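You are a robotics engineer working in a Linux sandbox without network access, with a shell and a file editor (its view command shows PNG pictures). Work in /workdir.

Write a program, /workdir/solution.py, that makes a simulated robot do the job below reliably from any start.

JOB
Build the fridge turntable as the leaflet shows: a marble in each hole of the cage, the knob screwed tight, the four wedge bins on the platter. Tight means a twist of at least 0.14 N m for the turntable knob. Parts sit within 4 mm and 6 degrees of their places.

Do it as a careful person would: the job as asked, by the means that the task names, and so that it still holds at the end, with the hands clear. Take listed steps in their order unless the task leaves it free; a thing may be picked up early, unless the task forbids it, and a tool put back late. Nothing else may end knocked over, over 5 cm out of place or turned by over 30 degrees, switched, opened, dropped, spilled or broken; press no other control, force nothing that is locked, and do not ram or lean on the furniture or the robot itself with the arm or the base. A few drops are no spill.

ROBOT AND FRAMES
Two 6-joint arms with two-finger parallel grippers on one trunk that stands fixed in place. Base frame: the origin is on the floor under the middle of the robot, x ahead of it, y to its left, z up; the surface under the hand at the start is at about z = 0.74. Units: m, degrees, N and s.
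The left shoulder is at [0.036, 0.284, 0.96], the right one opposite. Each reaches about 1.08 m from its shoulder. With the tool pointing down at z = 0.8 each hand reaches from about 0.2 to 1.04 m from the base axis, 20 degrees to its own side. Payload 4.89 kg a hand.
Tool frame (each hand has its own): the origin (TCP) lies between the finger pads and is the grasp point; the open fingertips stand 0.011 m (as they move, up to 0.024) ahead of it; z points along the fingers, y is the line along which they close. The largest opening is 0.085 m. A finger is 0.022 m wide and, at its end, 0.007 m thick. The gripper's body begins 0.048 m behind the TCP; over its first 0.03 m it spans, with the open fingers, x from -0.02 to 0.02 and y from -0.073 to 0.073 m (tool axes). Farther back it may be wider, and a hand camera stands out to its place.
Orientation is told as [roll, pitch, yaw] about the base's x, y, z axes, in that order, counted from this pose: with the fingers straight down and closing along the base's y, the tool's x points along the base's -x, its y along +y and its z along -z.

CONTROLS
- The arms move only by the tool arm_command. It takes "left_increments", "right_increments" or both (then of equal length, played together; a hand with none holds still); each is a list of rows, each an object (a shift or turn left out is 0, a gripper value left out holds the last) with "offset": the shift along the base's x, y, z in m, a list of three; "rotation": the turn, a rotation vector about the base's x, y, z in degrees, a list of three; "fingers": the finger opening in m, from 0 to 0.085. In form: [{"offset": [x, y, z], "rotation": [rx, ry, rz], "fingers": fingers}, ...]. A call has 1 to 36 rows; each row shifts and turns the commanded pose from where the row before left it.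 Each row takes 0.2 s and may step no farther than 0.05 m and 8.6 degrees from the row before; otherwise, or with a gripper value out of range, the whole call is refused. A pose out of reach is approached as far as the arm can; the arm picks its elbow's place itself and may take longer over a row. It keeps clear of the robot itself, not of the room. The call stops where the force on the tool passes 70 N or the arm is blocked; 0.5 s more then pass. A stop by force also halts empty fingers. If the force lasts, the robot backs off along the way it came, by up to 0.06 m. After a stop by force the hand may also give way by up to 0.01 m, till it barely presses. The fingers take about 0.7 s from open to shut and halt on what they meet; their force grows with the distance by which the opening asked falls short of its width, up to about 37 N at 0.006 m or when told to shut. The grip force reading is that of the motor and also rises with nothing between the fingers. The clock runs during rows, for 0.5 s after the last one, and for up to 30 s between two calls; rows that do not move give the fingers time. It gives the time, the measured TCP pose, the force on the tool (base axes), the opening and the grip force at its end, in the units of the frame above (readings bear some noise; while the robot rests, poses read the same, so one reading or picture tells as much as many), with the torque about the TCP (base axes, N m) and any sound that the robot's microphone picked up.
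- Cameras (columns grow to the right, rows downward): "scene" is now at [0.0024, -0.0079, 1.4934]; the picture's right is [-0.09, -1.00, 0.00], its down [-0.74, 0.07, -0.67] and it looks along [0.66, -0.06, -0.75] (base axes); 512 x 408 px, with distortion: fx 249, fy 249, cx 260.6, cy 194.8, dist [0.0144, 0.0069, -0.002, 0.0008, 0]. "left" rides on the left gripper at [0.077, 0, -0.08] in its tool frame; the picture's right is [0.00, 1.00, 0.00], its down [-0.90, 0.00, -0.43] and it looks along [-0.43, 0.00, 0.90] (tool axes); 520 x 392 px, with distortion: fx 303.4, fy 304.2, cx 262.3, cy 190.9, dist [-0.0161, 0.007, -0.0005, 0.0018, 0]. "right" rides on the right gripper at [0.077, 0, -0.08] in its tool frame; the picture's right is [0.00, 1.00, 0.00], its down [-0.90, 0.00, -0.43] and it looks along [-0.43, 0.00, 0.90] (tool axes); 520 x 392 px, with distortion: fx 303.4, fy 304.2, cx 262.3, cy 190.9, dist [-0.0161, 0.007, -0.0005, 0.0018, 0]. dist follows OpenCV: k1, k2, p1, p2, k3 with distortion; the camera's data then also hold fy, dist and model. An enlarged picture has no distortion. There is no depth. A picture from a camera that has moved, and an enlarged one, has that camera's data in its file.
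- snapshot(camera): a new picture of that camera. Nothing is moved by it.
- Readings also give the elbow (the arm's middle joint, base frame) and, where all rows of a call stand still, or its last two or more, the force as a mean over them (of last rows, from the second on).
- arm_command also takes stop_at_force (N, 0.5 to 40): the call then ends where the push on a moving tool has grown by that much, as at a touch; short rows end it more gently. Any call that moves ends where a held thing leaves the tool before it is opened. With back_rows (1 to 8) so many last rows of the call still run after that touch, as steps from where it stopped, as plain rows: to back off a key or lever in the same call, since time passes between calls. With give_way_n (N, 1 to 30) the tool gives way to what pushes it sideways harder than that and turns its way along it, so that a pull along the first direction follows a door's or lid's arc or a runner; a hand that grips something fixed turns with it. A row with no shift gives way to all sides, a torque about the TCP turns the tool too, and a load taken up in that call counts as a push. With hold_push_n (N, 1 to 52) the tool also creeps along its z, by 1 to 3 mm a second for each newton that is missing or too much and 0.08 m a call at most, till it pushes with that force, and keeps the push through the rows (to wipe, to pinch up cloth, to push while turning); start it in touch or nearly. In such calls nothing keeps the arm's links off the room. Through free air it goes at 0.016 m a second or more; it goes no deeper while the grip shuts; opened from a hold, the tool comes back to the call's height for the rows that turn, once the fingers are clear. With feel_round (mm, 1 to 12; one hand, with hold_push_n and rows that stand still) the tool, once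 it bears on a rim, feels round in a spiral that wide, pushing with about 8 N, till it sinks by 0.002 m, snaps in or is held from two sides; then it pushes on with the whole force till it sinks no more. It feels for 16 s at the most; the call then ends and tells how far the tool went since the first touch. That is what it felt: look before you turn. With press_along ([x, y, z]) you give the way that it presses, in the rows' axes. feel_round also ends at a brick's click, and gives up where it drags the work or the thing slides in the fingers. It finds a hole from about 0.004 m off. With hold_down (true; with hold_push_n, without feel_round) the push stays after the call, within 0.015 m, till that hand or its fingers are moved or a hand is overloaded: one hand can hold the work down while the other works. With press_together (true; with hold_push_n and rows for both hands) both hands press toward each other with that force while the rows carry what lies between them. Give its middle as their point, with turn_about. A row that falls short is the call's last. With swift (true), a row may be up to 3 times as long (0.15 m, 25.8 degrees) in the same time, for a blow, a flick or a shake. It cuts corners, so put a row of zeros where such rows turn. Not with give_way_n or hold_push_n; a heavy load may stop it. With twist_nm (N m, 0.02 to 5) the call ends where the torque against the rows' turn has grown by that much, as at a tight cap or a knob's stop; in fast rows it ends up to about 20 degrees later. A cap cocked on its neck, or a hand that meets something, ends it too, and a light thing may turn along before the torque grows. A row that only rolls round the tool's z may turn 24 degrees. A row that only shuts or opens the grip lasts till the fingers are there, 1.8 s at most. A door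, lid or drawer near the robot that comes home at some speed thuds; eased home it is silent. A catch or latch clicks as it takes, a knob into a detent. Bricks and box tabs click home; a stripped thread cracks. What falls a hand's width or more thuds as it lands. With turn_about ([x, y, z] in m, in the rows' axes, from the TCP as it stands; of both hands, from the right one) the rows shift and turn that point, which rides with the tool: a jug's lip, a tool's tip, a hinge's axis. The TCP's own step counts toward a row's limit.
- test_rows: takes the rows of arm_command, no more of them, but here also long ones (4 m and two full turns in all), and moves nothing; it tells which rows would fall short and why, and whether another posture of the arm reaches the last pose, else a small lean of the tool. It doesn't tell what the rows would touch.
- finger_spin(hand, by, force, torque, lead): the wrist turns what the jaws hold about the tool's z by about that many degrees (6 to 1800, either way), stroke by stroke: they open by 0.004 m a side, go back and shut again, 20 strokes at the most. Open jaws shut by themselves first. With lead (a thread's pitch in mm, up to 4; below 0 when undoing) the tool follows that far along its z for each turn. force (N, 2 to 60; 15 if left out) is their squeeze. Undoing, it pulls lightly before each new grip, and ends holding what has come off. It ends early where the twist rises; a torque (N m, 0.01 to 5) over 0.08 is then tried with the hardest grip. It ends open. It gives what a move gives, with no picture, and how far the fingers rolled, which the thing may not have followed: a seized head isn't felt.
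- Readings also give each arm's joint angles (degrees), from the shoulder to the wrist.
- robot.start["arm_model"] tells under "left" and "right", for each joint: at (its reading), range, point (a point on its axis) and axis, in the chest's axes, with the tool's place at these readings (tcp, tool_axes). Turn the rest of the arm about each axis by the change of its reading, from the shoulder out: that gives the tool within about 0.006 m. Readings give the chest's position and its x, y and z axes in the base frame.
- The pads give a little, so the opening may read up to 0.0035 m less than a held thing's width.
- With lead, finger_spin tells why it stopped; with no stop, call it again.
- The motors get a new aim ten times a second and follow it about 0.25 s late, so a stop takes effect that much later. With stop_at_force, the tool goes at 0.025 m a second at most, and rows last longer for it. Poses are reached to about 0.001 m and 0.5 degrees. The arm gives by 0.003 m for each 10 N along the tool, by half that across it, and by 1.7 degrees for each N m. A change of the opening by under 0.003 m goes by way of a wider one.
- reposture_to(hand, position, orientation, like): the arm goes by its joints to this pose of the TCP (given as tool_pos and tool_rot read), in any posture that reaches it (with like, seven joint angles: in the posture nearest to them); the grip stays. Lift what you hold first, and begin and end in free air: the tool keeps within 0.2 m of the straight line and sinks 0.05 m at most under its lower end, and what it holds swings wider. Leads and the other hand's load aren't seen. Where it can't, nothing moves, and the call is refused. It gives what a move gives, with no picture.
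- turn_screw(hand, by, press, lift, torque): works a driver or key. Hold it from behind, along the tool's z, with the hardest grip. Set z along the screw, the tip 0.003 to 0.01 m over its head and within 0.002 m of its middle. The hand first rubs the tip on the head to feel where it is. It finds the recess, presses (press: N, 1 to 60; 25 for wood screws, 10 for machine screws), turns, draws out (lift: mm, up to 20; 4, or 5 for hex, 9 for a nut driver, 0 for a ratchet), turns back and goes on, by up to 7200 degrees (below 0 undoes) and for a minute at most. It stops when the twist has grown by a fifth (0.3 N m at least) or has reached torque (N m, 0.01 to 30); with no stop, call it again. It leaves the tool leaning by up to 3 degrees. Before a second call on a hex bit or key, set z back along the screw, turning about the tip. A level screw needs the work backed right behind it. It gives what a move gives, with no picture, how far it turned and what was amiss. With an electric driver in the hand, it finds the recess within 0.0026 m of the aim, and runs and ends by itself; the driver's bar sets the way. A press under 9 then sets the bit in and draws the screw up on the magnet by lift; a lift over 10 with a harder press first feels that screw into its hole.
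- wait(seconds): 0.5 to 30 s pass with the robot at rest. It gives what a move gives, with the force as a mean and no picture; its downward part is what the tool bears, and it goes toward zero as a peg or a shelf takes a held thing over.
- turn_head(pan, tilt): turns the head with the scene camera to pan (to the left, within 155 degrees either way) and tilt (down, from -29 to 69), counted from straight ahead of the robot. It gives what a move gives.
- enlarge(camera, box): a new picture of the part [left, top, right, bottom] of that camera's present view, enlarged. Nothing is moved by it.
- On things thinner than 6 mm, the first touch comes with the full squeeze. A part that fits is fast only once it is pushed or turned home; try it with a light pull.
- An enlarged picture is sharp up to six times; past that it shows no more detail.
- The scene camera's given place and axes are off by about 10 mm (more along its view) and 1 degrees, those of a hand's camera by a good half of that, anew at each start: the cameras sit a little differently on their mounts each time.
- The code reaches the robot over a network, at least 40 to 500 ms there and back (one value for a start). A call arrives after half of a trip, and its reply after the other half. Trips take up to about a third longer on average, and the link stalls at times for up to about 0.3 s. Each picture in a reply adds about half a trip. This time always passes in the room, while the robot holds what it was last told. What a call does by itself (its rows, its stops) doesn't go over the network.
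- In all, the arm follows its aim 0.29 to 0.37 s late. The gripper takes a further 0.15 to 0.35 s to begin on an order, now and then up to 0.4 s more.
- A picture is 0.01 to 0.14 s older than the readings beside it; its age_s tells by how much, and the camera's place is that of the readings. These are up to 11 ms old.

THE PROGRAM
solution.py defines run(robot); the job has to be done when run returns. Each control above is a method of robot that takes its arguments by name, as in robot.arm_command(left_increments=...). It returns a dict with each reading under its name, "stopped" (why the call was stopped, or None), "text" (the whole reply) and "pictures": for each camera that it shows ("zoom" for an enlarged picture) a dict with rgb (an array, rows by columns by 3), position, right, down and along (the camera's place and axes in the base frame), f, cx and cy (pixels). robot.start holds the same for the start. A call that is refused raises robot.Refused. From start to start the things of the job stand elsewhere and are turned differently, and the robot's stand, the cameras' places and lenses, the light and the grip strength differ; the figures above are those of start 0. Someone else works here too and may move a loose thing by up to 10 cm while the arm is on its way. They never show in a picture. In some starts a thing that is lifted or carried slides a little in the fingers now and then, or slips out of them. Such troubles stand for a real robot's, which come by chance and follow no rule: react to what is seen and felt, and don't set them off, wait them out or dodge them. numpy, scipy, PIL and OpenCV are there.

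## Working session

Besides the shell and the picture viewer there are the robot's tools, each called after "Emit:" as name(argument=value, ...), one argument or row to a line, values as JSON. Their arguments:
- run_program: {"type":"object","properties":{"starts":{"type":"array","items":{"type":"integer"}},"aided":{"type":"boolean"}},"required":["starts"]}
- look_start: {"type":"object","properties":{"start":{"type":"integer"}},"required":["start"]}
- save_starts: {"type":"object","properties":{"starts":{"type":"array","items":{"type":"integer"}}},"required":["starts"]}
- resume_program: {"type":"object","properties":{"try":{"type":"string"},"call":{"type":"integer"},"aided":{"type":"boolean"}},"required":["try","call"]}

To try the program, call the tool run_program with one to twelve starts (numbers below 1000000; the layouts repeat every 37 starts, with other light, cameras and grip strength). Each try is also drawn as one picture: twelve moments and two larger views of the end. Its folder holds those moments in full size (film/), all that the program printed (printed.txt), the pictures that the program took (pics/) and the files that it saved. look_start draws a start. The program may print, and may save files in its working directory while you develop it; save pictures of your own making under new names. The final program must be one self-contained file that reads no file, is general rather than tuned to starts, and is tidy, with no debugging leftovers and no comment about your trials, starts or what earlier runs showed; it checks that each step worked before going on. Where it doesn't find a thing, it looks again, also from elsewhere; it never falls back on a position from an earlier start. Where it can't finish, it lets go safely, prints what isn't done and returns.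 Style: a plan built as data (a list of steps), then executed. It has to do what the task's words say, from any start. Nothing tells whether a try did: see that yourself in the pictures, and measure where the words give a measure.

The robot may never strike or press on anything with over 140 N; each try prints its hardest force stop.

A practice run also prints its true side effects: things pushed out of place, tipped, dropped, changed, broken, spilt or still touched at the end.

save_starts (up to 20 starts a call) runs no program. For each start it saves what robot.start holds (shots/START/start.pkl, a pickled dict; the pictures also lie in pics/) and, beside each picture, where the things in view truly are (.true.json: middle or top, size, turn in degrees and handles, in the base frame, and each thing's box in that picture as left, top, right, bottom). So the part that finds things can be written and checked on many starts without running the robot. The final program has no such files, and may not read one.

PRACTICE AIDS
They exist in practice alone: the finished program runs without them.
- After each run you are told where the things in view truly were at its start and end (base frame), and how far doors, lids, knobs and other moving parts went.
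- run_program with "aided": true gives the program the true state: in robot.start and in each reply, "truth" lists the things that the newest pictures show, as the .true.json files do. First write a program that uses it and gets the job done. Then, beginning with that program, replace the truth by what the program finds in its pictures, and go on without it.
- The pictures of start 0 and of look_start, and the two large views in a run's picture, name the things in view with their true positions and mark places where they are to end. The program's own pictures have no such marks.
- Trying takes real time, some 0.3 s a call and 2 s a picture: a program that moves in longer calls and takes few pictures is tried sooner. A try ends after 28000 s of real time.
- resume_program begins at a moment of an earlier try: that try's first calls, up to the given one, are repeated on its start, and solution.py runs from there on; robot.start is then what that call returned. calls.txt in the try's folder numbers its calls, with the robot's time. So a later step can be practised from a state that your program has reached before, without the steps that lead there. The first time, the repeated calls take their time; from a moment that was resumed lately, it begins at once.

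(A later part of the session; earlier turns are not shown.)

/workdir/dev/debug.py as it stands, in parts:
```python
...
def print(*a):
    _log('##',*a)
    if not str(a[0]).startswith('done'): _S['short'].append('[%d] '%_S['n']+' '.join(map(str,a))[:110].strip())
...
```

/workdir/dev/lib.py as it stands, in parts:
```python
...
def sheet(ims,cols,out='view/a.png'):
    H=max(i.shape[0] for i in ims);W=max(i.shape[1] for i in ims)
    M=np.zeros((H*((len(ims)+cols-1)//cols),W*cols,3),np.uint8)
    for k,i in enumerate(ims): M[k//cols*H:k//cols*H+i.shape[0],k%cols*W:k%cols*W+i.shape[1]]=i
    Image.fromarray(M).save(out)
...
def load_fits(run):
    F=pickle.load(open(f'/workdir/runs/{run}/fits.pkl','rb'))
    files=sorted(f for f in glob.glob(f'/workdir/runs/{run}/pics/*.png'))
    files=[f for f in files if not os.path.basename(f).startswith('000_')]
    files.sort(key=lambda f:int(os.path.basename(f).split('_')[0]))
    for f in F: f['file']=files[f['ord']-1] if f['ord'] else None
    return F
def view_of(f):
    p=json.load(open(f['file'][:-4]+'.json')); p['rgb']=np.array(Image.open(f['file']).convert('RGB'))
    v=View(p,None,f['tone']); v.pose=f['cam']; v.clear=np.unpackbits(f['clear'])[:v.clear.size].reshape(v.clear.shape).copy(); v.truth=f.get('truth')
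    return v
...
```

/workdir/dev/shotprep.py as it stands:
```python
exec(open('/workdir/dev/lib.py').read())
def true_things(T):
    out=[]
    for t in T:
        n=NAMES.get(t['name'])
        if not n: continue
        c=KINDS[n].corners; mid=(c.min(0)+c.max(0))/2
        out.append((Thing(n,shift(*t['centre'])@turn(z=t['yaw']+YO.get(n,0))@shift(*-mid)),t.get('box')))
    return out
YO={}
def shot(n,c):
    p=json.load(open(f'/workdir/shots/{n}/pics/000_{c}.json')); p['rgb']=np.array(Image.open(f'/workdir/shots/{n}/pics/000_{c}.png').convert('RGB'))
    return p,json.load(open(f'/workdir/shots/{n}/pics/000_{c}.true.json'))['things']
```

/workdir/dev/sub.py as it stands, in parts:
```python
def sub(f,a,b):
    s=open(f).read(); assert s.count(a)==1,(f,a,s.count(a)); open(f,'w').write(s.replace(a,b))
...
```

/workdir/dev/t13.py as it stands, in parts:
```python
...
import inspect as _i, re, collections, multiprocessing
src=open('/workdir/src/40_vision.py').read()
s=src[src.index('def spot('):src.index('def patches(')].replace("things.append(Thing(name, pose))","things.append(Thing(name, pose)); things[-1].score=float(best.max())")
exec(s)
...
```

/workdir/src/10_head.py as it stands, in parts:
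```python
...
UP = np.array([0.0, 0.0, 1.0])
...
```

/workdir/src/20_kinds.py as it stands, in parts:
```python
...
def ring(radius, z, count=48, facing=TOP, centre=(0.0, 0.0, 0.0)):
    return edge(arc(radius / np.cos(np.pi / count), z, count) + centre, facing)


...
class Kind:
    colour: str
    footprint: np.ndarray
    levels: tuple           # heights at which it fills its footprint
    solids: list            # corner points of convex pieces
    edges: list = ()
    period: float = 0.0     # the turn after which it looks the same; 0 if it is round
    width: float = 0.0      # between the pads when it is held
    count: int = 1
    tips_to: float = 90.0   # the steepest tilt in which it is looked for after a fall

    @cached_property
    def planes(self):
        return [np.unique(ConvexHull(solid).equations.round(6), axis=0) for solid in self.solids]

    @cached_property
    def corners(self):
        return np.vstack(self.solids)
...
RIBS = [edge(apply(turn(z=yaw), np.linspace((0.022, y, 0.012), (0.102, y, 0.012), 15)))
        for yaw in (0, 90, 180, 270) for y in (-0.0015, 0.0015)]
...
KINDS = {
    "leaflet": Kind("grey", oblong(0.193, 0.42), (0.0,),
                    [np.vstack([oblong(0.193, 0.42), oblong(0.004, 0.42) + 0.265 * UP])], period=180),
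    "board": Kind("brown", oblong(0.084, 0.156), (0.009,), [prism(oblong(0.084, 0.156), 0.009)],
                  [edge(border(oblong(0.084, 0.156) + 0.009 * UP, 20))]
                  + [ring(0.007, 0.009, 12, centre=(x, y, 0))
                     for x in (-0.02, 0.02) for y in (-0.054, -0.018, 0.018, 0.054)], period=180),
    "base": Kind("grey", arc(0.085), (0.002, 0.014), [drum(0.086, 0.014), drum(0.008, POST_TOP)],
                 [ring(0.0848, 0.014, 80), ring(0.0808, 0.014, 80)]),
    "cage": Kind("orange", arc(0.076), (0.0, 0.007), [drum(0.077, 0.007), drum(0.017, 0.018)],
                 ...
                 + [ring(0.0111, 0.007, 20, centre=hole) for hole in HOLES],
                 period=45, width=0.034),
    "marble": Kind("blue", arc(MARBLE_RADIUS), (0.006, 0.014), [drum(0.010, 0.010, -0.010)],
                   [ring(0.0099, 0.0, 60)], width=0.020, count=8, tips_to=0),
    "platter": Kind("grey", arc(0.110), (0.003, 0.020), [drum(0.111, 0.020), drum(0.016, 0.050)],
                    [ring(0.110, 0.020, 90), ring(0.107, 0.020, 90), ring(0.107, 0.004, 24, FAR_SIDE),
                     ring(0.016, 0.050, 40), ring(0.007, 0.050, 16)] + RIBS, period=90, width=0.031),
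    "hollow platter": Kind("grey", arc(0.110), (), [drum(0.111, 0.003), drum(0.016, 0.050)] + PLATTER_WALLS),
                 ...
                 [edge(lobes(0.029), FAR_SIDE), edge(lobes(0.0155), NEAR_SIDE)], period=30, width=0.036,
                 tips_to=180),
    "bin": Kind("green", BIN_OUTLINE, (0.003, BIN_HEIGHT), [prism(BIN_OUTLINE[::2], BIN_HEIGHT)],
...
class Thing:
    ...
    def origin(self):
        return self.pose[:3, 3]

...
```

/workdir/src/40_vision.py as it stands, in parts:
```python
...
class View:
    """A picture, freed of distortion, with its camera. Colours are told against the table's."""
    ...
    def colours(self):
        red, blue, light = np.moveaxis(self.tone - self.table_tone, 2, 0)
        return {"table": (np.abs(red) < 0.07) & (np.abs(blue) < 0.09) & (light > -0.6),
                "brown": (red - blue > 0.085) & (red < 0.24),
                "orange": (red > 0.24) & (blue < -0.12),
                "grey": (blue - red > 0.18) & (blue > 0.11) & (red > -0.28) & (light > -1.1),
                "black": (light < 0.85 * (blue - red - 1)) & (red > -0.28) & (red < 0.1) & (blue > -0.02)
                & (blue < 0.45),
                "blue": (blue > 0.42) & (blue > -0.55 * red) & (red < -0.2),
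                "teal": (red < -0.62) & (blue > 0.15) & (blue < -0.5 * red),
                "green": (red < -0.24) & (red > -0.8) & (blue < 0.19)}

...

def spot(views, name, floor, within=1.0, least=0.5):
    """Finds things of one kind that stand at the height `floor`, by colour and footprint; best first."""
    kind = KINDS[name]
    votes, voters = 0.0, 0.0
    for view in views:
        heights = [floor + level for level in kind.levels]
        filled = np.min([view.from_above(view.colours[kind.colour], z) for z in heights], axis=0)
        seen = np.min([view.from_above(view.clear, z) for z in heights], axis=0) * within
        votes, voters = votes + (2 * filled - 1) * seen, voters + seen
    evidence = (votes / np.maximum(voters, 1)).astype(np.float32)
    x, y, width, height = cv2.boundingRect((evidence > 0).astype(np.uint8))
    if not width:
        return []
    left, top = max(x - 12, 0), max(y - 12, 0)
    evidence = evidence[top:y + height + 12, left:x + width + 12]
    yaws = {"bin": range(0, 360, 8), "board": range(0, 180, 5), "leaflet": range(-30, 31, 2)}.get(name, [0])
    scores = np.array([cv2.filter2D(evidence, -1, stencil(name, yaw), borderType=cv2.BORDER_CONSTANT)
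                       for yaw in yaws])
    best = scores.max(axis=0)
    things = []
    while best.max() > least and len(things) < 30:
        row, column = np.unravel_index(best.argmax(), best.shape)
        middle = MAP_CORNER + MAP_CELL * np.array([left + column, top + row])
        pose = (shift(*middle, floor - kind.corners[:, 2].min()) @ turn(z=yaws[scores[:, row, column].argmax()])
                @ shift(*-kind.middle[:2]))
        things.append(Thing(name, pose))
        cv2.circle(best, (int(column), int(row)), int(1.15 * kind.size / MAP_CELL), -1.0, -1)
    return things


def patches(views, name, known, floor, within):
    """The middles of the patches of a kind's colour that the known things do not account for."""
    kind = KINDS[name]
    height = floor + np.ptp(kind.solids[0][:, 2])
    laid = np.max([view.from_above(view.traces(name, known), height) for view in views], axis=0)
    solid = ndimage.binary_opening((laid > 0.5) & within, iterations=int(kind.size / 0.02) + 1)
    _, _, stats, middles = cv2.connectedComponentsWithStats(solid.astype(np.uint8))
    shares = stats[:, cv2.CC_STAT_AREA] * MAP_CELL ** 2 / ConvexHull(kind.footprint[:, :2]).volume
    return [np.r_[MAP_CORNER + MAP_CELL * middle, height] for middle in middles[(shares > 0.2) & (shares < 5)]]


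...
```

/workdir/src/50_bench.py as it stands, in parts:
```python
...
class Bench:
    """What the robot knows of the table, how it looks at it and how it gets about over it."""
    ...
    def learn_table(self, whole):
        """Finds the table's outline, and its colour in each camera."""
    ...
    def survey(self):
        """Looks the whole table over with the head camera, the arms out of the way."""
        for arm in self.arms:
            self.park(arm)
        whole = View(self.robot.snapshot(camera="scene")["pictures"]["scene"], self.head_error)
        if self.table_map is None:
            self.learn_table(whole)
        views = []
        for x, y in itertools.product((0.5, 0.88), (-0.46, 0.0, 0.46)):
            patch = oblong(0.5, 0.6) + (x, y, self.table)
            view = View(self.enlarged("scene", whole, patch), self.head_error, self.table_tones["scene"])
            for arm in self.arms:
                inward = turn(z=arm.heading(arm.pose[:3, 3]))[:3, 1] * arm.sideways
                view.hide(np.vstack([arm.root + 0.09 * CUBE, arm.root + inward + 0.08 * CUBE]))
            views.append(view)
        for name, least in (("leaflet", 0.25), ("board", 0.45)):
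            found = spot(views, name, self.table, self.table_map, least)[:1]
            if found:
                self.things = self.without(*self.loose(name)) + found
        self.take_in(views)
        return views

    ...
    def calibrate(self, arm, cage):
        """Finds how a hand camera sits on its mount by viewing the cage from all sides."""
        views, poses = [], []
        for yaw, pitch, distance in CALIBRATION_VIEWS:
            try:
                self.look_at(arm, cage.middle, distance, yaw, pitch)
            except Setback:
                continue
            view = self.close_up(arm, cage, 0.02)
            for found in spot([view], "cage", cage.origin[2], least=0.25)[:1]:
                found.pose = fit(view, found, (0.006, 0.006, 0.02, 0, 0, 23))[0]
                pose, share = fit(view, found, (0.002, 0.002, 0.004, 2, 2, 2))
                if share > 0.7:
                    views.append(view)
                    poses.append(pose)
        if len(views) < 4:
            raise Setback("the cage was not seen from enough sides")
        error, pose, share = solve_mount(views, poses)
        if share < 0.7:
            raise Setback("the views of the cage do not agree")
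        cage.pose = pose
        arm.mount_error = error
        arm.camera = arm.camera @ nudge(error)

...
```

View /workdir/view/a.png

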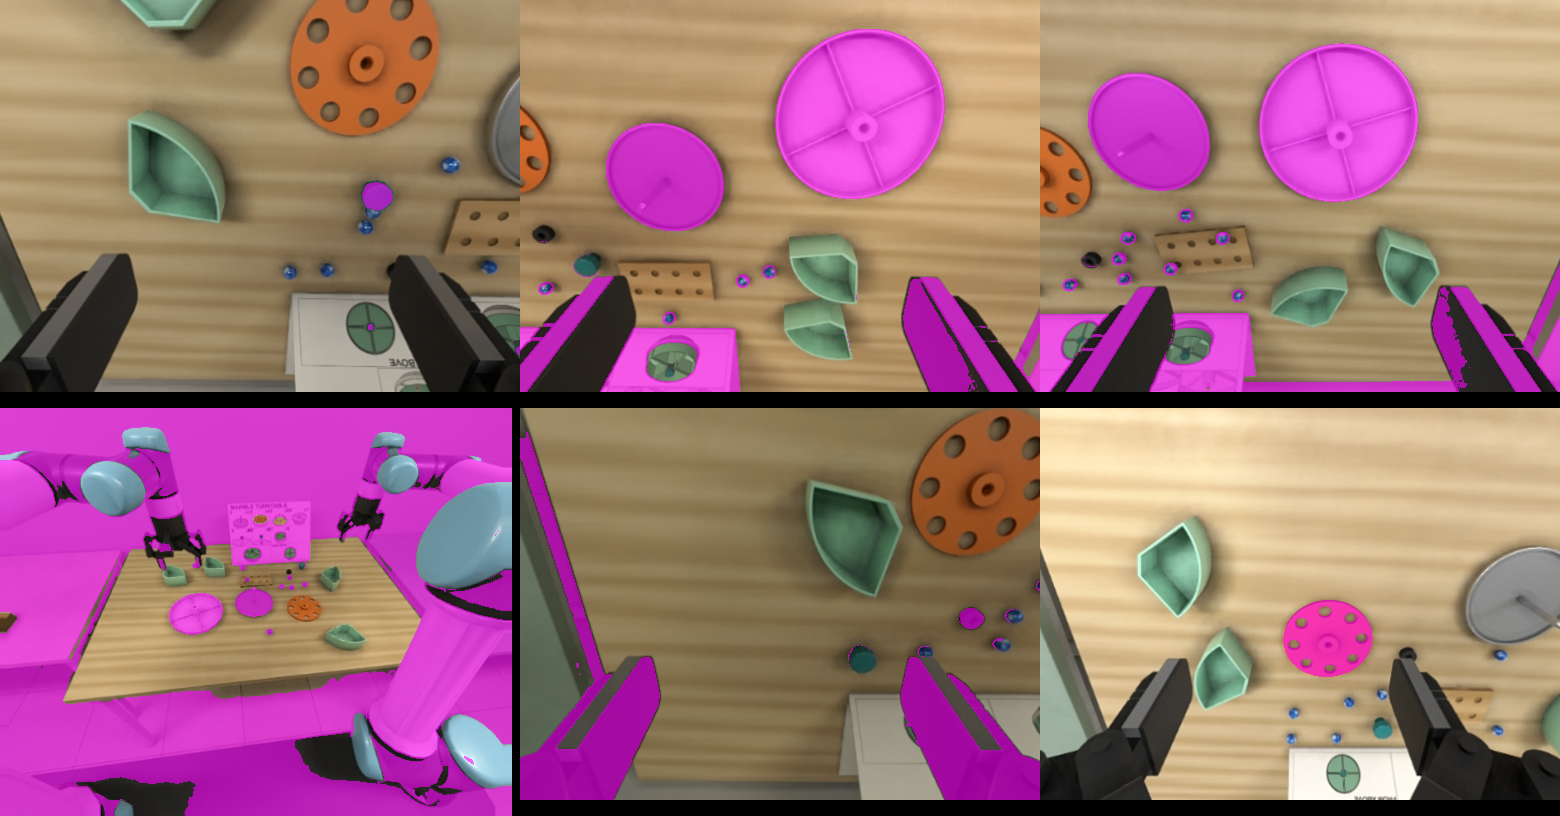

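```bash
cd /workdir && cat dev/sub.py && python3 - <<'E'
exec(open('dev/sub.py').read())
f='src/40_vision.py'
sub(f,'''        red, blue, light = np.moveaxis(self.tone - self.table_tone, 2, 0)
        return {"table": (np.abs(red) < 0.07) & (np.abs(blue) < 0.09) & (light > -0.6),
                "brown": (red - blue > 0.085) & (red < 0.24),
                "orange": (red > 0.24) & (blue < -0.12),
                "grey": (blue - red > 0.18) & (blue > 0.11) & (red > -0.28) & (light > -1.1),
''','''        red, blue, light = np.moveaxis(self.tone - self.table_tone, 2, 0)
        most_red = red + 0.18 * (self.rgb[..., 0] > 247)  # red is the first to clip in a bright picture
        return {"table": (red < 0.07) & (most_red > -0.07) & (np.abs(blue) < 0.09) & (light > -0.6),
                "brown": (red - blue > 0.085) & (red < 0.24),
                "orange": (most_red > 0.24) & (blue < -0.12),
                "grey": (blue - red > 0.18) & (blue > 0.11) & (most_red > -0.28) & (light > -1.1),
''')
sub(f,'''"green": (red < -0.24) & (red > -0.8)''','''"green": (most_red < -0.24) & (red > -0.8)''')
sub(f,'def spot(views, name, floor, within=1.0, least=0.5):','def spot(views, name, floor, within=1.0):')
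sub(f,'while best.max() > least and','while best.max() > kind.likeness and')
f='src/50_bench.py'
sub(f,'''        for name, least in (("leaflet", 0.25), ("board", 0.45)):
            found = spot(views, name, self.table, self.table_map, least)[:1]''','''        for name in ("leaflet", "board"):
            found = spot(views, name, self.table, self.table_map)[:1]''')
sub(f,'cage.origin[2], least=0.25)','cage.origin[2])')
f='src/20_kinds.py'
sub(f,'''    tips_to: float = 90.0 ''','''    likeness: float = 0.5   # how well a patch of its colour must match its footprint
    tips_to: float = 90.0 ''')
sub(f,'''0.265 * UP])], period=180),''','''0.265 * UP])], period=180, likeness=0.25),''')
sub(f,'''0.018, 0.054)], period=180),''','''0.018, 0.054)], period=180, likeness=0.45),''')
sub(f,'''ring(0.0808, 0.014, 80)]),''','''ring(0.0808, 0.014, 80)], likeness=0.42),''')
sub(f,'''period=45, width=0.034),''','''period=45, width=0.034, likeness=0.25),''')
sub(f,'''+ RIBS, period=90, width=0.031),''','''+ RIBS, period=90, width=0.031, likeness=0.4),''')
E
python3 - <<'E'
exec(open('/workdir/dev/shotprep.py').read())
class R: pass
COL=dict(table=(90,70,30),brown=(160,90,0),orange=(255,120,0),grey=(200,200,200),black=(255,0,255),blue=(0,0,255),teal=(0,255,255),green=(0,200,0))
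def lab(v):
    im=np.zeros(v.rgb.shape,np.uint8)
    for k,c in COL.items(): im[v.colours[k]]=c
    return im
ims=[]
f=[f for f in load_fits('016_start83') if f['ord']==8][0]; v=view_of(f); V=[v]
for n,c,g in [(261,'left',1.0),(261,'left',1.15)]:
    r=R(); r.start=pickle.load(open(f'/workdir/shots/{n}/start.pkl','rb'))
    r.start['pictures'][c]['rgb']=(r.start['pictures'][c]['rgb']*g).clip(0,255)
    b=Bench(r); b.learn_table(View(r.start['pictures']['scene'])); V.append(View(r.start['pictures'][c],None,b.table_tones[c])); print(b.table_tones)
sheet([v.rgb.astype(np.uint8) for v in V]+[lab(v) for v in V],3)
E
```

```text
def sub(f,a,b):
    s=open(f).read(); assert s.count(a)==1,(f,a,s.count(a)); open(f,'w').write(s.replace(a,b))
def between(f,a,b,new):
    s=open(f).read(); assert s.count(a)==1,(f,a,s.count(a)); i=s.index(a); j=s.index(b,i+1) if b else len(s); open(f,'w').write(s[:i]+new+s[j:])
{'scene': array([ 0.14, -0.33,  5.14], dtype=float32), 'left': array([ 0.17, -0.34,  5.29], dtype=float32), 'right': array([ 0.17, -0.35,  5.17], dtype=float32)}
{'scene': array([ 0.14, -0.33,  5.14], dtype=float32), 'left': array([ 0.09, -0.34,  5.42], dtype=float32), 'right': array([ 0.17, -0.35,  5.17], dtype=float32)}
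```

View /workdir/view/a.png

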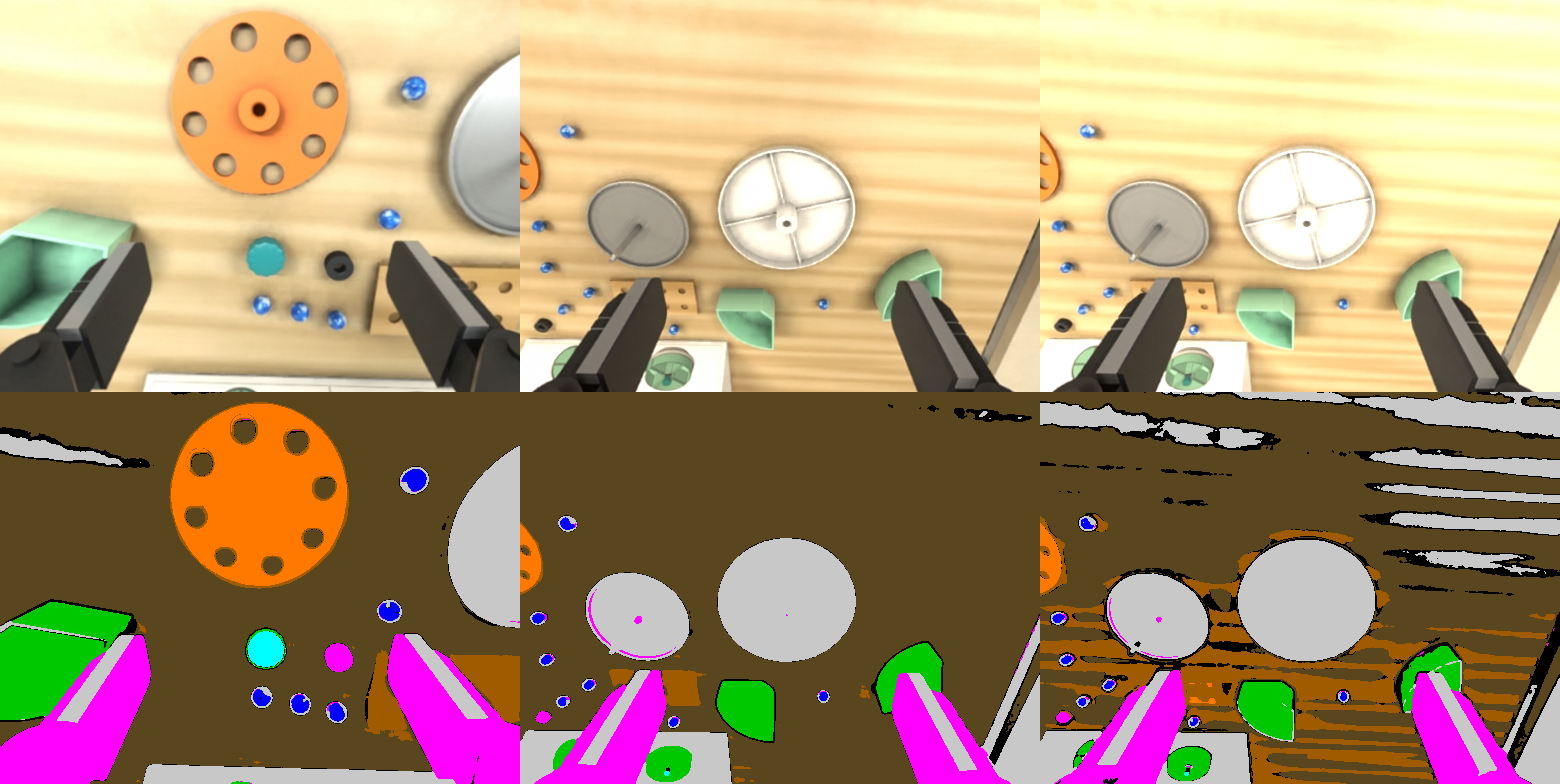

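```bash
cd /workdir && python3 - <<'E'
exec(open('/workdir/dev/shotprep.py').read())
src=open('/workdir/src/40_vision.py').read()
exec(src[src.index('def spot('):src.index('def patches(')].replace("things.append(Thing(name, pose))","things.append(Thing(name, pose)); things[-1].score=float(best.max())"))
KINDS['marble'].likeness=0.2
for f in load_fits('016_start83'):
    if f['name'] is None:
        v=view_of(f); print(f['ord'],[round(t.score,2) for t in spot([v],'marble',0.74)][:12])
E
grep -h "  marbles" runs/014_*/log.txt | python3 -c "
import sys,re,numpy as np
v=np.array([float(x) for l in sys.stdin for x in re.findall(r'\d\.\d+',l.split('marbles')[1])]); print(np.histogram(v,np.linspace(0,1,11))[0])"
```

```text
2 []
8 [0.71, 0.65, 0.65, 0.5, 0.25, 0.23]
10 []
17 []
23 [0.69, 0.67, 0.65, 0.53, 0.24, 0.2]
31 [0.66, 0.62, 0.56, 0.46, 0.45, 0.44, 0.28, 0.24]
34 [0.52, 0.41, 0.22]
40 [0.67, 0.65, 0.63, 0.5, 0.43]
[340   0   0   0   0   0   1  20 389  34]
```

```bash
cd /workdir && python3 - <<'E'
exec(open('dev/sub.py').read())
f='src/20_kinds.py'
sub(f,'width=0.020, count=8, tips_to=0)','width=0.020, count=8, likeness=0.38, tips_to=0)')
sub(f,'                 tips_to=180),','                 likeness=0.42, tips_to=180),')
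E
./build.sh dev dev/inject.py && timeout 500 python3 dev/t12.py | tail -5
```

```text
1834 solution.py
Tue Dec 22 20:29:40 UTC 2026
left 6 {} [669.  -22.1 824.5] [ 10.4   6.3 -60.5]
left 29 {} [ 599.  -178.3  797.4] [  0. -12. -60.]
left 19 {'stop_at_force': 4.0} [ 599.  -178.3  761.4] [  0. -12. -60.]
left 1 {} [ 599.  -178.3  761.4] [  0. -12. -60.]
left 9 {} [ 599.  -178.3  801.4] [  0. -12. -60.][0 0s]   things pic None lea(1020,-66) boa(792,0) bin(704,-420) bin(964,364) bin(510,-414) bin(776,238) kno(736,-190)
[0 0s]   patches spacer pic None [[677.0, -21.0], [544.0, 9.0]]
[0 0s]   SIL#1 spacer q 0.91 at [673.2 -17.9 771.6] tilt 69.6 yaw -152.7 ERR [  3.2  -1.9 -12.4] truetilt 21 yaw -94.0
[0 0s]   take left spacer [670. -16. 784.] lean 12 posture 0.653 -31 1.04 open 0.044 gap -9.8
[0 0s]   taken w 0.028
```

Emit:
run_program(
  starts=[74,75,83],
  aided=true,
)

```text
start 74: the program ran to its end; ended at 962 s after 546 calls; force stops 0; side effects: none; picture: runs/022_start74/film.png
truly, at the start (base frame, m): turntable base middle [0.727, -0.074, 0.792], turned -90.0 degrees; marble cage middle [0.676, -0.291, 0.749], turned -95.0 degrees; marble middle [1.023, 0.205, 0.75], turned -157.0 degrees; marble middle [0.976, -0.042, 0.75], turned 139.0 degrees; marble middle [0.804, -0.262, 0.75], turned 46.0 degrees; marble middle [0.558, -0.118, 0.75], turned 40.0 degrees; marble middle [0.815, -0.215, 0.75], turned -147.0 degrees; marble middle [0.876, -0.268, 0.75], turned -19.0 degrees; marble middle [0.818, -0.33, 0.75], turned -11.0 degrees; marble middle [0.873, -0.055, 0.759], turned -13.0 degrees; turntable platter middle [0.692, 0.177, 0.765], turned 108.0 degrees; spacer middle [0.929, -0.276, 0.746], turned -154.0 degrees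; wedge bin middle [0.475, -0.395, 0.767], turned 114.0 degrees; wedge bin middle [0.825, -0.471, 0.767], turned -159.0 degrees; wedge bin middle [0.979, 0.096, 0.767], turned -95.0 degrees; wedge bin middle [0.935, 0.286, 0.767], turned -87.0 degrees
truly, at the end (base frame, m): turntable base middle [0.727, -0.074, 0.792], turned -90.0 degrees; marble cage middle [0.727, -0.074, 0.759], turned -90.0 degrees; marble middle [0.786, -0.073, 0.76], turned -115.0 degrees; marble middle [0.769, -0.032, 0.76], turned 8.0 degrees; marble middle [0.728, -0.016, 0.76], turned 28.0 degrees; marble middle [0.688, -0.033, 0.76], turned 2.0 degrees; marble middle [0.687, -0.115, 0.76], turned -106.0 degrees; marble middle [0.728, -0.132, 0.76], turned 59.0 degrees; marble middle [0.67, -0.074, 0.76], turned -15.0 degrees; marble middle [0.769, -0.115, 0.76], turned 107.0 degrees; turntable platter middle [0.727, -0.074, 0.795], turned 84.0 degrees; spacer middle [0.726, -0.074, 0.826], turned -139.0 degrees; wedge bin middle [0.475, -0.395, 0.767], turned 114.0 degrees; wedge bin middle [0.825, -0.471, 0.767], turned -159.0 degrees; wedge bin middle [0.979, 0.096, 0.767], turned -95.0 degrees; wedge bin middle [0.993, 0.296, 0.767], turned -90.0 degrees
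[314] setback: the platter slipped out of the left hand | [372] setback: the knob slipped out of the right hand | [405] setback: the knob is no longer where it was seen | [430] setback: the left hand cannot get at the knob | [441] setback: the knob is no longer where it was seen | [466] setback: the left hand cannot get at the knob | [477] setback: the knob is no longer where it was seen | [502] setback: the left hand cannot get at the knob | [513] setback: the knob is no longer where it was seen | [538] setback: the left hand cannot get at the knob | [546] Not done: knob on the thread; knob screwed tight; bin 1 on the platter; bin 2 on the platter; bin 3 on the pla | pics 196 cpu 139

start 75: the program ran to its end; ended at 2361 s after 1182 calls; force stops 0; side effects: none; picture: runs/022_start75/film.png
truly, at the start (base frame, m): turntable base middle [0.703, -0.021, 0.792], turned -100.0 degrees; marble cage middle [0.651, -0.261, 0.749], turned 107.0 degrees; marble middle [0.891, 0.082, 0.75], turned -165.0 degrees; marble middle [0.872, 0.128, 0.75], turned 49.0 degrees; marble middle [0.909, -0.265, 0.75], turned 87.0 degrees; marble middle [0.918, -0.348, 0.75], turned 113.0 degrees; marble middle [0.908, -0.17, 0.75], turned 69.0 degrees; marble middle [0.979, -0.059, 0.75], turned -56.0 degrees; marble middle [0.808, -0.355, 0.75], turned -149.0 degrees; marble middle [0.876, -0.343, 0.75], turned 118.0 degrees; turntable platter middle [0.617, 0.252, 0.765], turned 26.0 degrees; spacer middle [0.8, -0.237, 0.746], turned 142.0 degrees; wedge bin middle [0.697, -0.464, 0.767], turned -94.0 degrees; wedge bin middle [0.956, -0.449, 0.767], turned -36.0 degrees; wedge bin middle [0.852, 0.216, 0.767], turned -85.0 degrees; wedge bin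 middle [0.992, 0.215, 0.767], turned -75.0 degrees
truly, at the end (base frame, m): turntable platter middle [0.703, -0.021, 0.795], turned -7.0 degrees; spacer middle [0.703, -0.021, 0.826], turned 151.0 degrees; wedge bin middle [0.762, 0.027, 0.801], turned -7.0 degrees; wedge bin middle [0.751, -0.08, 0.801], turned -97.0 degrees; wedge bin middle [0.641, -0.068, 0.801], turned 173.0 degrees; wedge bin middle [0.801, 0.107, 0.797], turned 168.0 degrees; turntable knob middle [0.703, -0.02, 0.848], turned 155.0 degrees
[58] setback: the cage slipped out of the right hand | [180] setback: the marble slipped out of the right hand | [431] setback: the platter slipped out of the left hand | [559] setback: the knob slipped out of the right hand | [674] setback: the bin slipped out of the right hand | [760] setback: the bin slipped out of the left hand | [798] setback: the right hand cannot get at the bin | [867] setback: the bin is no longer where it was seen | [892] setback: the right hand cannot get at the bin | [934] setback: the bin is no longer where it was seen | [959] setback: the right hand cannot get at the bin | [1001] setback: the bin is no longer where it was seen | [1026] setback: the right hand cannot get at the bin | [1068] setback: the bin is no longer where it was seen | [1093] setback: the right hand cannot get at the bin | [1149] setback: no loose bin is to be seen | [1174] setback: the right hand cannot get at the bin | [1182] Not done: bin 4 on the platter | pics 434 cpu 350

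start 83: the program ran to its end; ended at 2644 s after 1263 calls; force stops 0; side effects: none; picture: runs/022_start83/film.png
truly, at the start (base frame, m): turntable base middle [0.636, -0.016, 0.792], turned -93.0 degrees; marble cage middle [0.615, -0.268, 0.749], turned -76.0 degrees; marble middle [0.757, 0.062, 0.75], turned -145.0 degrees; marble middle [0.921, 0.091, 0.75], turned -92.0 degrees; marble middle [0.811, -0.258, 0.75], turned -152.0 degrees; marble middle [0.827, -0.178, 0.75], turned -180.0 degrees; marble middle [0.801, -0.057, 0.759], turned -95.0 degrees; marble middle [0.71, -0.14, 0.75], turned 128.0 degrees; marble middle [0.818, -0.218, 0.75], turned 77.0 degrees; marble middle [0.592, -0.139, 0.75], turned 10.0 degrees; turntable platter middle [0.605, 0.327, 0.765], turned 149.0 degrees; spacer middle [0.764, -0.182, 0.746], turned -105.0 degrees; wedge bin middle [0.433, -0.43, 0.767], turned 177.0 degrees; wedge bin middle [0.769, -0.445, 0.767], turned -9.0 degrees; wedge bin middle [0.931, 0.188, 0.767], turned 28.0 degrees; wedge bin middle [1.012, 0.334, 0.767], turned -12.0 degrees
truly, at the end (base frame, m): turntable platter middle [0.635, -0.016, 0.795], turned 122.0 degrees; spacer middle [0.635, -0.016, 0.826], turned -88.0 degrees; wedge bin middle [0.618, -0.091, 0.801], turned -148.0 degrees; wedge bin middle [0.651, 0.06, 0.801], turned 32.0 degrees; wedge bin middle [0.71, -0.034, 0.801], turned -59.0 degrees; wedge bin middle [0.448, 0.135, 0.767], turned -9.0 degrees; turntable knob middle [0.635, -0.016, 0.848], turned -65.0 degrees
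[214] setback: the marble slipped out of the right hand | [281] setback: the marble is no longer where it was seen | [376] setback: the spacer slipped out of the right hand | [450] setback: the knob slipped out of the right hand | [535] setback: the fingers did not close on the knob | [547] setback: the knob does not lie as expected | [654] setback: the knob does not lie as expected | [815] setback: the bin slipped out of the right hand | [878] setback: the bin slipped out of the right hand | [909] setback: the bin is no longer where it was seen | [974] setback: the bin slipped out of the right hand | [1070] setback: the bin slipped out of the left hand | [1104] setback: the bin does not lie as expected | [1132] setback: the fingers met something on the way to the bin | [1144] setback: the bin does not lie as expected | [1173] setback: the fingers met something on the way to the bin | [1185] setback: the bin does not lie as expected | [1215] setback: the fingers met something on the way to the bin | [1227] setback: the bin does not lie as expected | [1255] setback: the fingers met something on the way to the bin | [1263] Not done: bin 4 on the platter | pics 443 cpu 407
```

```bash
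cd /workdir && for s in 74 75 83; do echo == $s; grep -E "INJECT|SIL#" runs/022_start$s/log.txt | sed 's/  */ /g' | cut -c1-230 | grep -v "INJECT marble"; done
```

```text
== 74
[313 587s] ## INJECT platter row 23 at [726.3 -73.8 907.6] v [ 0. -0. -7.3] [([0.726, -0.074, 0.795], 0)]
[371 710s] ## INJECT knob row 17 at [ 754.1 -241.9 860.1] v [ 0. 0. 74.1] []
[430 782s] SIL#137 knob q 0.59 at [ 620. -140.2 761.1] tilt 93.2 yaw -74.5 
[466 839s] SIL#150 knob q 0.59 at [ 620.3 -140. 761.1] tilt 93.7 yaw 107.4 
[502 894s] SIL#163 knob q 0.58 at [ 620.2 -140.3 760.6] tilt 95.5 yaw -79.1 
[538 948s] SIL#176 knob q 0.59 at [ 620.5 -139.8 760.5] tilt 94.0 yaw 111.5 
== 75
[57 100s] ## INJECT cage row 15 at [695.9 -78.9 889.3] v [ 24. 108.2 4. ] [([0.684, -0.1, 0.764], 0)]
[83 141s] SIL#28 cage q 0.73 at [684.2 -99.4 762.1] tilt 0.6 yaw 45.5 ERR [ 0.2 0.6 -1.9] truetilt 0 yaw 105.0
[112 212s] SIL#36 cage q 0.75 at [ 541.1 -239.3 747.6] tilt 0.4 yaw -174.6 ERR [ 0.1 0.7 -1.4] truetilt 0 yaw 89.0
[430 831s] ## INJECT platter row 21 at [614.8 110.6 909.4] v [ 58.9 -86. -0.3] [([0.615, 0.112, 0.78], 8)]
[457 873s] SIL#149 platter q 0.87 at [617.1 111.1 773.6] tilt 7.5 yaw 67.3 ERR [ 2.1 -0.9 -6.4] truetilt 8 yaw 15.0
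[485 936s] SIL#157 platter q 0.98 at [511.5 211.1 764.6] tilt 0.7 yaw 61.8 ERR [ 0.5 1.1 -0.4] truetilt 0 yaw 9.0
[558 1098s] ## INJECT knob row 27 at [714.7 -52.5 885.8] v [-25. 61.1 8.7] [([0.759, -0.089, 0.79], 65)]
[584 1142s] SIL#188 knob q 0.67 at [759.2 -85.6 792.6] tilt 63.9 yaw 126.0 ERR [0.2 3.4 2.6] truetilt 65 yaw -32.0
[612 1213s] SIL#196 knob q 0.76 at [ 542.3 -149.6 752.2] tilt 1.5 yaw -96.8 ERR [-0.7 0.4 -2.8] truetilt 0 yaw 4.0
[673 1482s] ## INJECT bin row 23 at [ 801.9 -238.5 856.9] v [-10.8 99.6 4.9] [([0.8, -0.234, 0.767], 0), ([0.956, -0.449, 0.767], 0), ([0.852, 0.216, 0.767], 0), ([0.992, 0.215, 0.767], 0)]
[759 1659s] ## INJECT bin row 25 at [760.3 66.5 939.9] v [-83.7 -62. -1.4] [([0.762, 0.026, 0.801], 0), ([0.751, -0.08, 0.801], 0), ([0.852, 0.216, 0.767], 0), ([0.805, 0.11, 0.797], 90)]
[798 1720s] SIL#256 bin q 0.87 at [805.9 112. 781.3] tilt 91.5 yaw -27.5 ERR [ 0.9 2. -15.7] truetilt 90 yaw 154.0
[892 1893s] SIL#306 bin q 0.87 at [801.8 108.2 780.8] tilt 89.9 yaw -11.3 ERR [ 0.8 1.2 -16.2] truetilt 90 yaw 168.0
[959 2002s] SIL#345 bin q 0.89 at [801.6 108.3 781.1] tilt 89.8 yaw -11.2 ERR [ 0.6 1.3 -15.9] truetilt 90 yaw 168.0
[1026 2110s] SIL#384 bin q 0.89 at [801.8 108.2 780.8] tilt 90.6 yaw 168.0 ERR [ 0.8 1.2 -16.2] truetilt 90 yaw 168.0
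[1093 2217s] SIL#423 bin q 0.88 at [801.8 108. 780.9] tilt 90.3 yaw 168.3 ERR [ 0.8 1. -16.1] truetilt 90 yaw 168.0
[1174 2348s] SIL#466 bin q 0.88 at [801.5 108.1 780.8] tilt 90.3 yaw 168.2 ERR [ 0.5 1.1 -16.2] truetilt 90 yaw 168.0
== 83
[375 725s] ## INJECT spacer row 16 at [ 677.8 -168.5 872.7] v [ 0. 0. 13.3] [([0.675, -0.168, 0.746], 0)]
[402 765s] SIL#132 spacer q 0.92 at [ 674.6 -167.3 745.4] tilt 0.9 yaw 140.5 ERR [-0.4 0.7 -0.6] truetilt 0 yaw -106.0
[449 864s] ## INJECT knob row 1 at [634.8 -15.7 892. ] v [-3.6 7.8 1. ] [([0.592, -0.085, 0.79], 63)]
[475 902s] SIL#154 knob q 0.57 at [592.1 -83.9 797.9] tilt 164.6 yaw 179.3 ERR [0.1 1.1 7.9] truetilt 63 yaw 95.0
[503 974s] SIL#162 knob q 0.72 at [ 502.5 -175.1 748.2] tilt 99.4 yaw 129.9 ERR [-1.5 0.9 -6.8] truetilt 180 yaw -76.0
[531 1049s] SIL#170 knob q 0.73 at [ 491.3 -197.9 748.6] tilt 101.0 yaw -67.5 ERR [-1.7 0.1 -6.4] truetilt 180 yaw 133.0
[572 1122s] SIL#184 knob q 0.71 at [ 482.8 -102.9 745.4] tilt 3.9 yaw 130.4 ERR [-0.2 0.1 -9.6] truetilt 180 yaw 133.0
[600 1200s] SIL#192 knob q 0.73 at [ 480.5 -150.1 748.8] tilt 97.0 yaw 112.4 ERR [-1.5 0.9 -6.2] truetilt 180 yaw 123.0
[628 1273s] SIL#200 knob q 0.73 at [ 462.9 -134.9 748.2] tilt 99.7 yaw 151.6 ERR [-1.1 1.1 -6.8] truetilt 180 yaw -127.0
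[680 1374s] SIL#217 knob q 0.72 at [ 439.2 -104.4 748.1] tilt 96.6 yaw 101.1 ERR [-0.8 1.6 -6.9] truetilt 180 yaw -20.0
[709 1450s] SIL#225 knob q 0.70 at [418.3 -65.4 748.7] tilt 96.7 yaw 103.1 
[737 1524s] SIL#232 knob q 0.69 at [417.3 -96.5 757.4] tilt 89.0 yaw 80.0 ERR [-0.7 -0.5 -0.6] truetilt 92 yaw 79.0
[814 1842s] ## INJECT bin row 11 at [ 731.2 -291.2 828. ] v [-39.2 93.1 0. ] [([0.433, -0.43, 0.767], 0), ([0.706, -0.311, 0.767], 0), ([0.931, 0.188, 0.767], 0), ([1.012, 0.334, 0.767], 0)]
[877 1954s] ## INJECT bin row 14 at [ 804.7 -127.2 827.2] v [ 6.2 14.7 -0. ] [([0.617, -0.09, 0.801], 0), ([0.782, -0.127, 0.776], 0), ([0.931, 0.188, 0.767], 0), ([1.012, 0.334, 0.767], 0)]
[973 2122s] ## INJECT bin row 27 at [688.9 93. 881.5] v [ 0. 0. -62.3] [([0.616, -0.091, 0.802], 0), ([0.658, 0.064, 0.817], 0), ([0.709, -0.036, 0.801], 0), ([1.012, 0.334, 0.767], 0)]
[1000 2176s] SIL#325 bin q 0.75 at [656.9 44.2 811.8] tilt 12.4 yaw 27.7 ERR [ 0.9 -13.8 -5.2] truetilt 17 yaw 28.0
[1069 2334s] ## INJECT bin row 4 at [519. 58.4 906.8] v [ -6.2 -94.1 -8.7] [([0.618, -0.091, 0.801], 0), ([0.651, 0.06, 0.801], 0), ([0.71, -0.034, 0.801], 0), ([0.448, 0.135, 0.767], 180)]
[1130 2423s] SIL#387 bin q 0.81 at [448.8 141.4 764.4] tilt 0.6 yaw -98.1 ERR [ 0.8 6.4 -2.6] truetilt 180 yaw -9.0
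[1170 2492s] SIL#412 bin q 0.80 at [448.9 141.5 764.5] tilt 1.1 yaw -98.2 ERR [ 0.9 6.5 -2.5] truetilt 180 yaw -9.0
[1211 2560s] SIL#437 bin q 0.80 at [449.1 141.8 764.6] tilt 0.3 yaw -98.4 ERR [ 1.1 6.8 -2.4] truetilt 180 yaw -9.0
[1253 2628s] SIL#462 bin q 0.81 at [448.9 141.7 764.3] tilt 0.5 yaw -98.2 ERR [ 0.9 6.7 -2.7] truetilt 180 yaw -9.0
```

```bash
cd /workdir && cat dev/mshow.py; python3 dev/mshow.py 4 022_start74:137 022_start74:138 022_start74:139 022_start74:140 022_start83:154:teal 022_start83:155 022_start83:156:teal 022_start83:157 022_start83:162:teal 022_start83:163 022_start83:164:teal 022_start83:165
```

```text
import sys; exec(open('/workdir/dev/lib.py').read())
cols=int(sys.argv[1]); ims=[]; C={}
for a in sys.argv[2:]:
    run,k,*col=a.split(':'); 
    if run not in C: C[run]=load_fits(run)
    f=C[run][int(k)]; v=view_of(f)
    ims.append(overlay(v,[(f['name'],f['pose'])] if f['name'] else f['things']))
    cv2.putText(ims[-1],a,(5,20),0,0.6,(255,0,0),2)
    for c in col: ims.append(np.dstack([v.colours[c]*255]*3).astype(np.uint8))
sheet(ims,cols)
```

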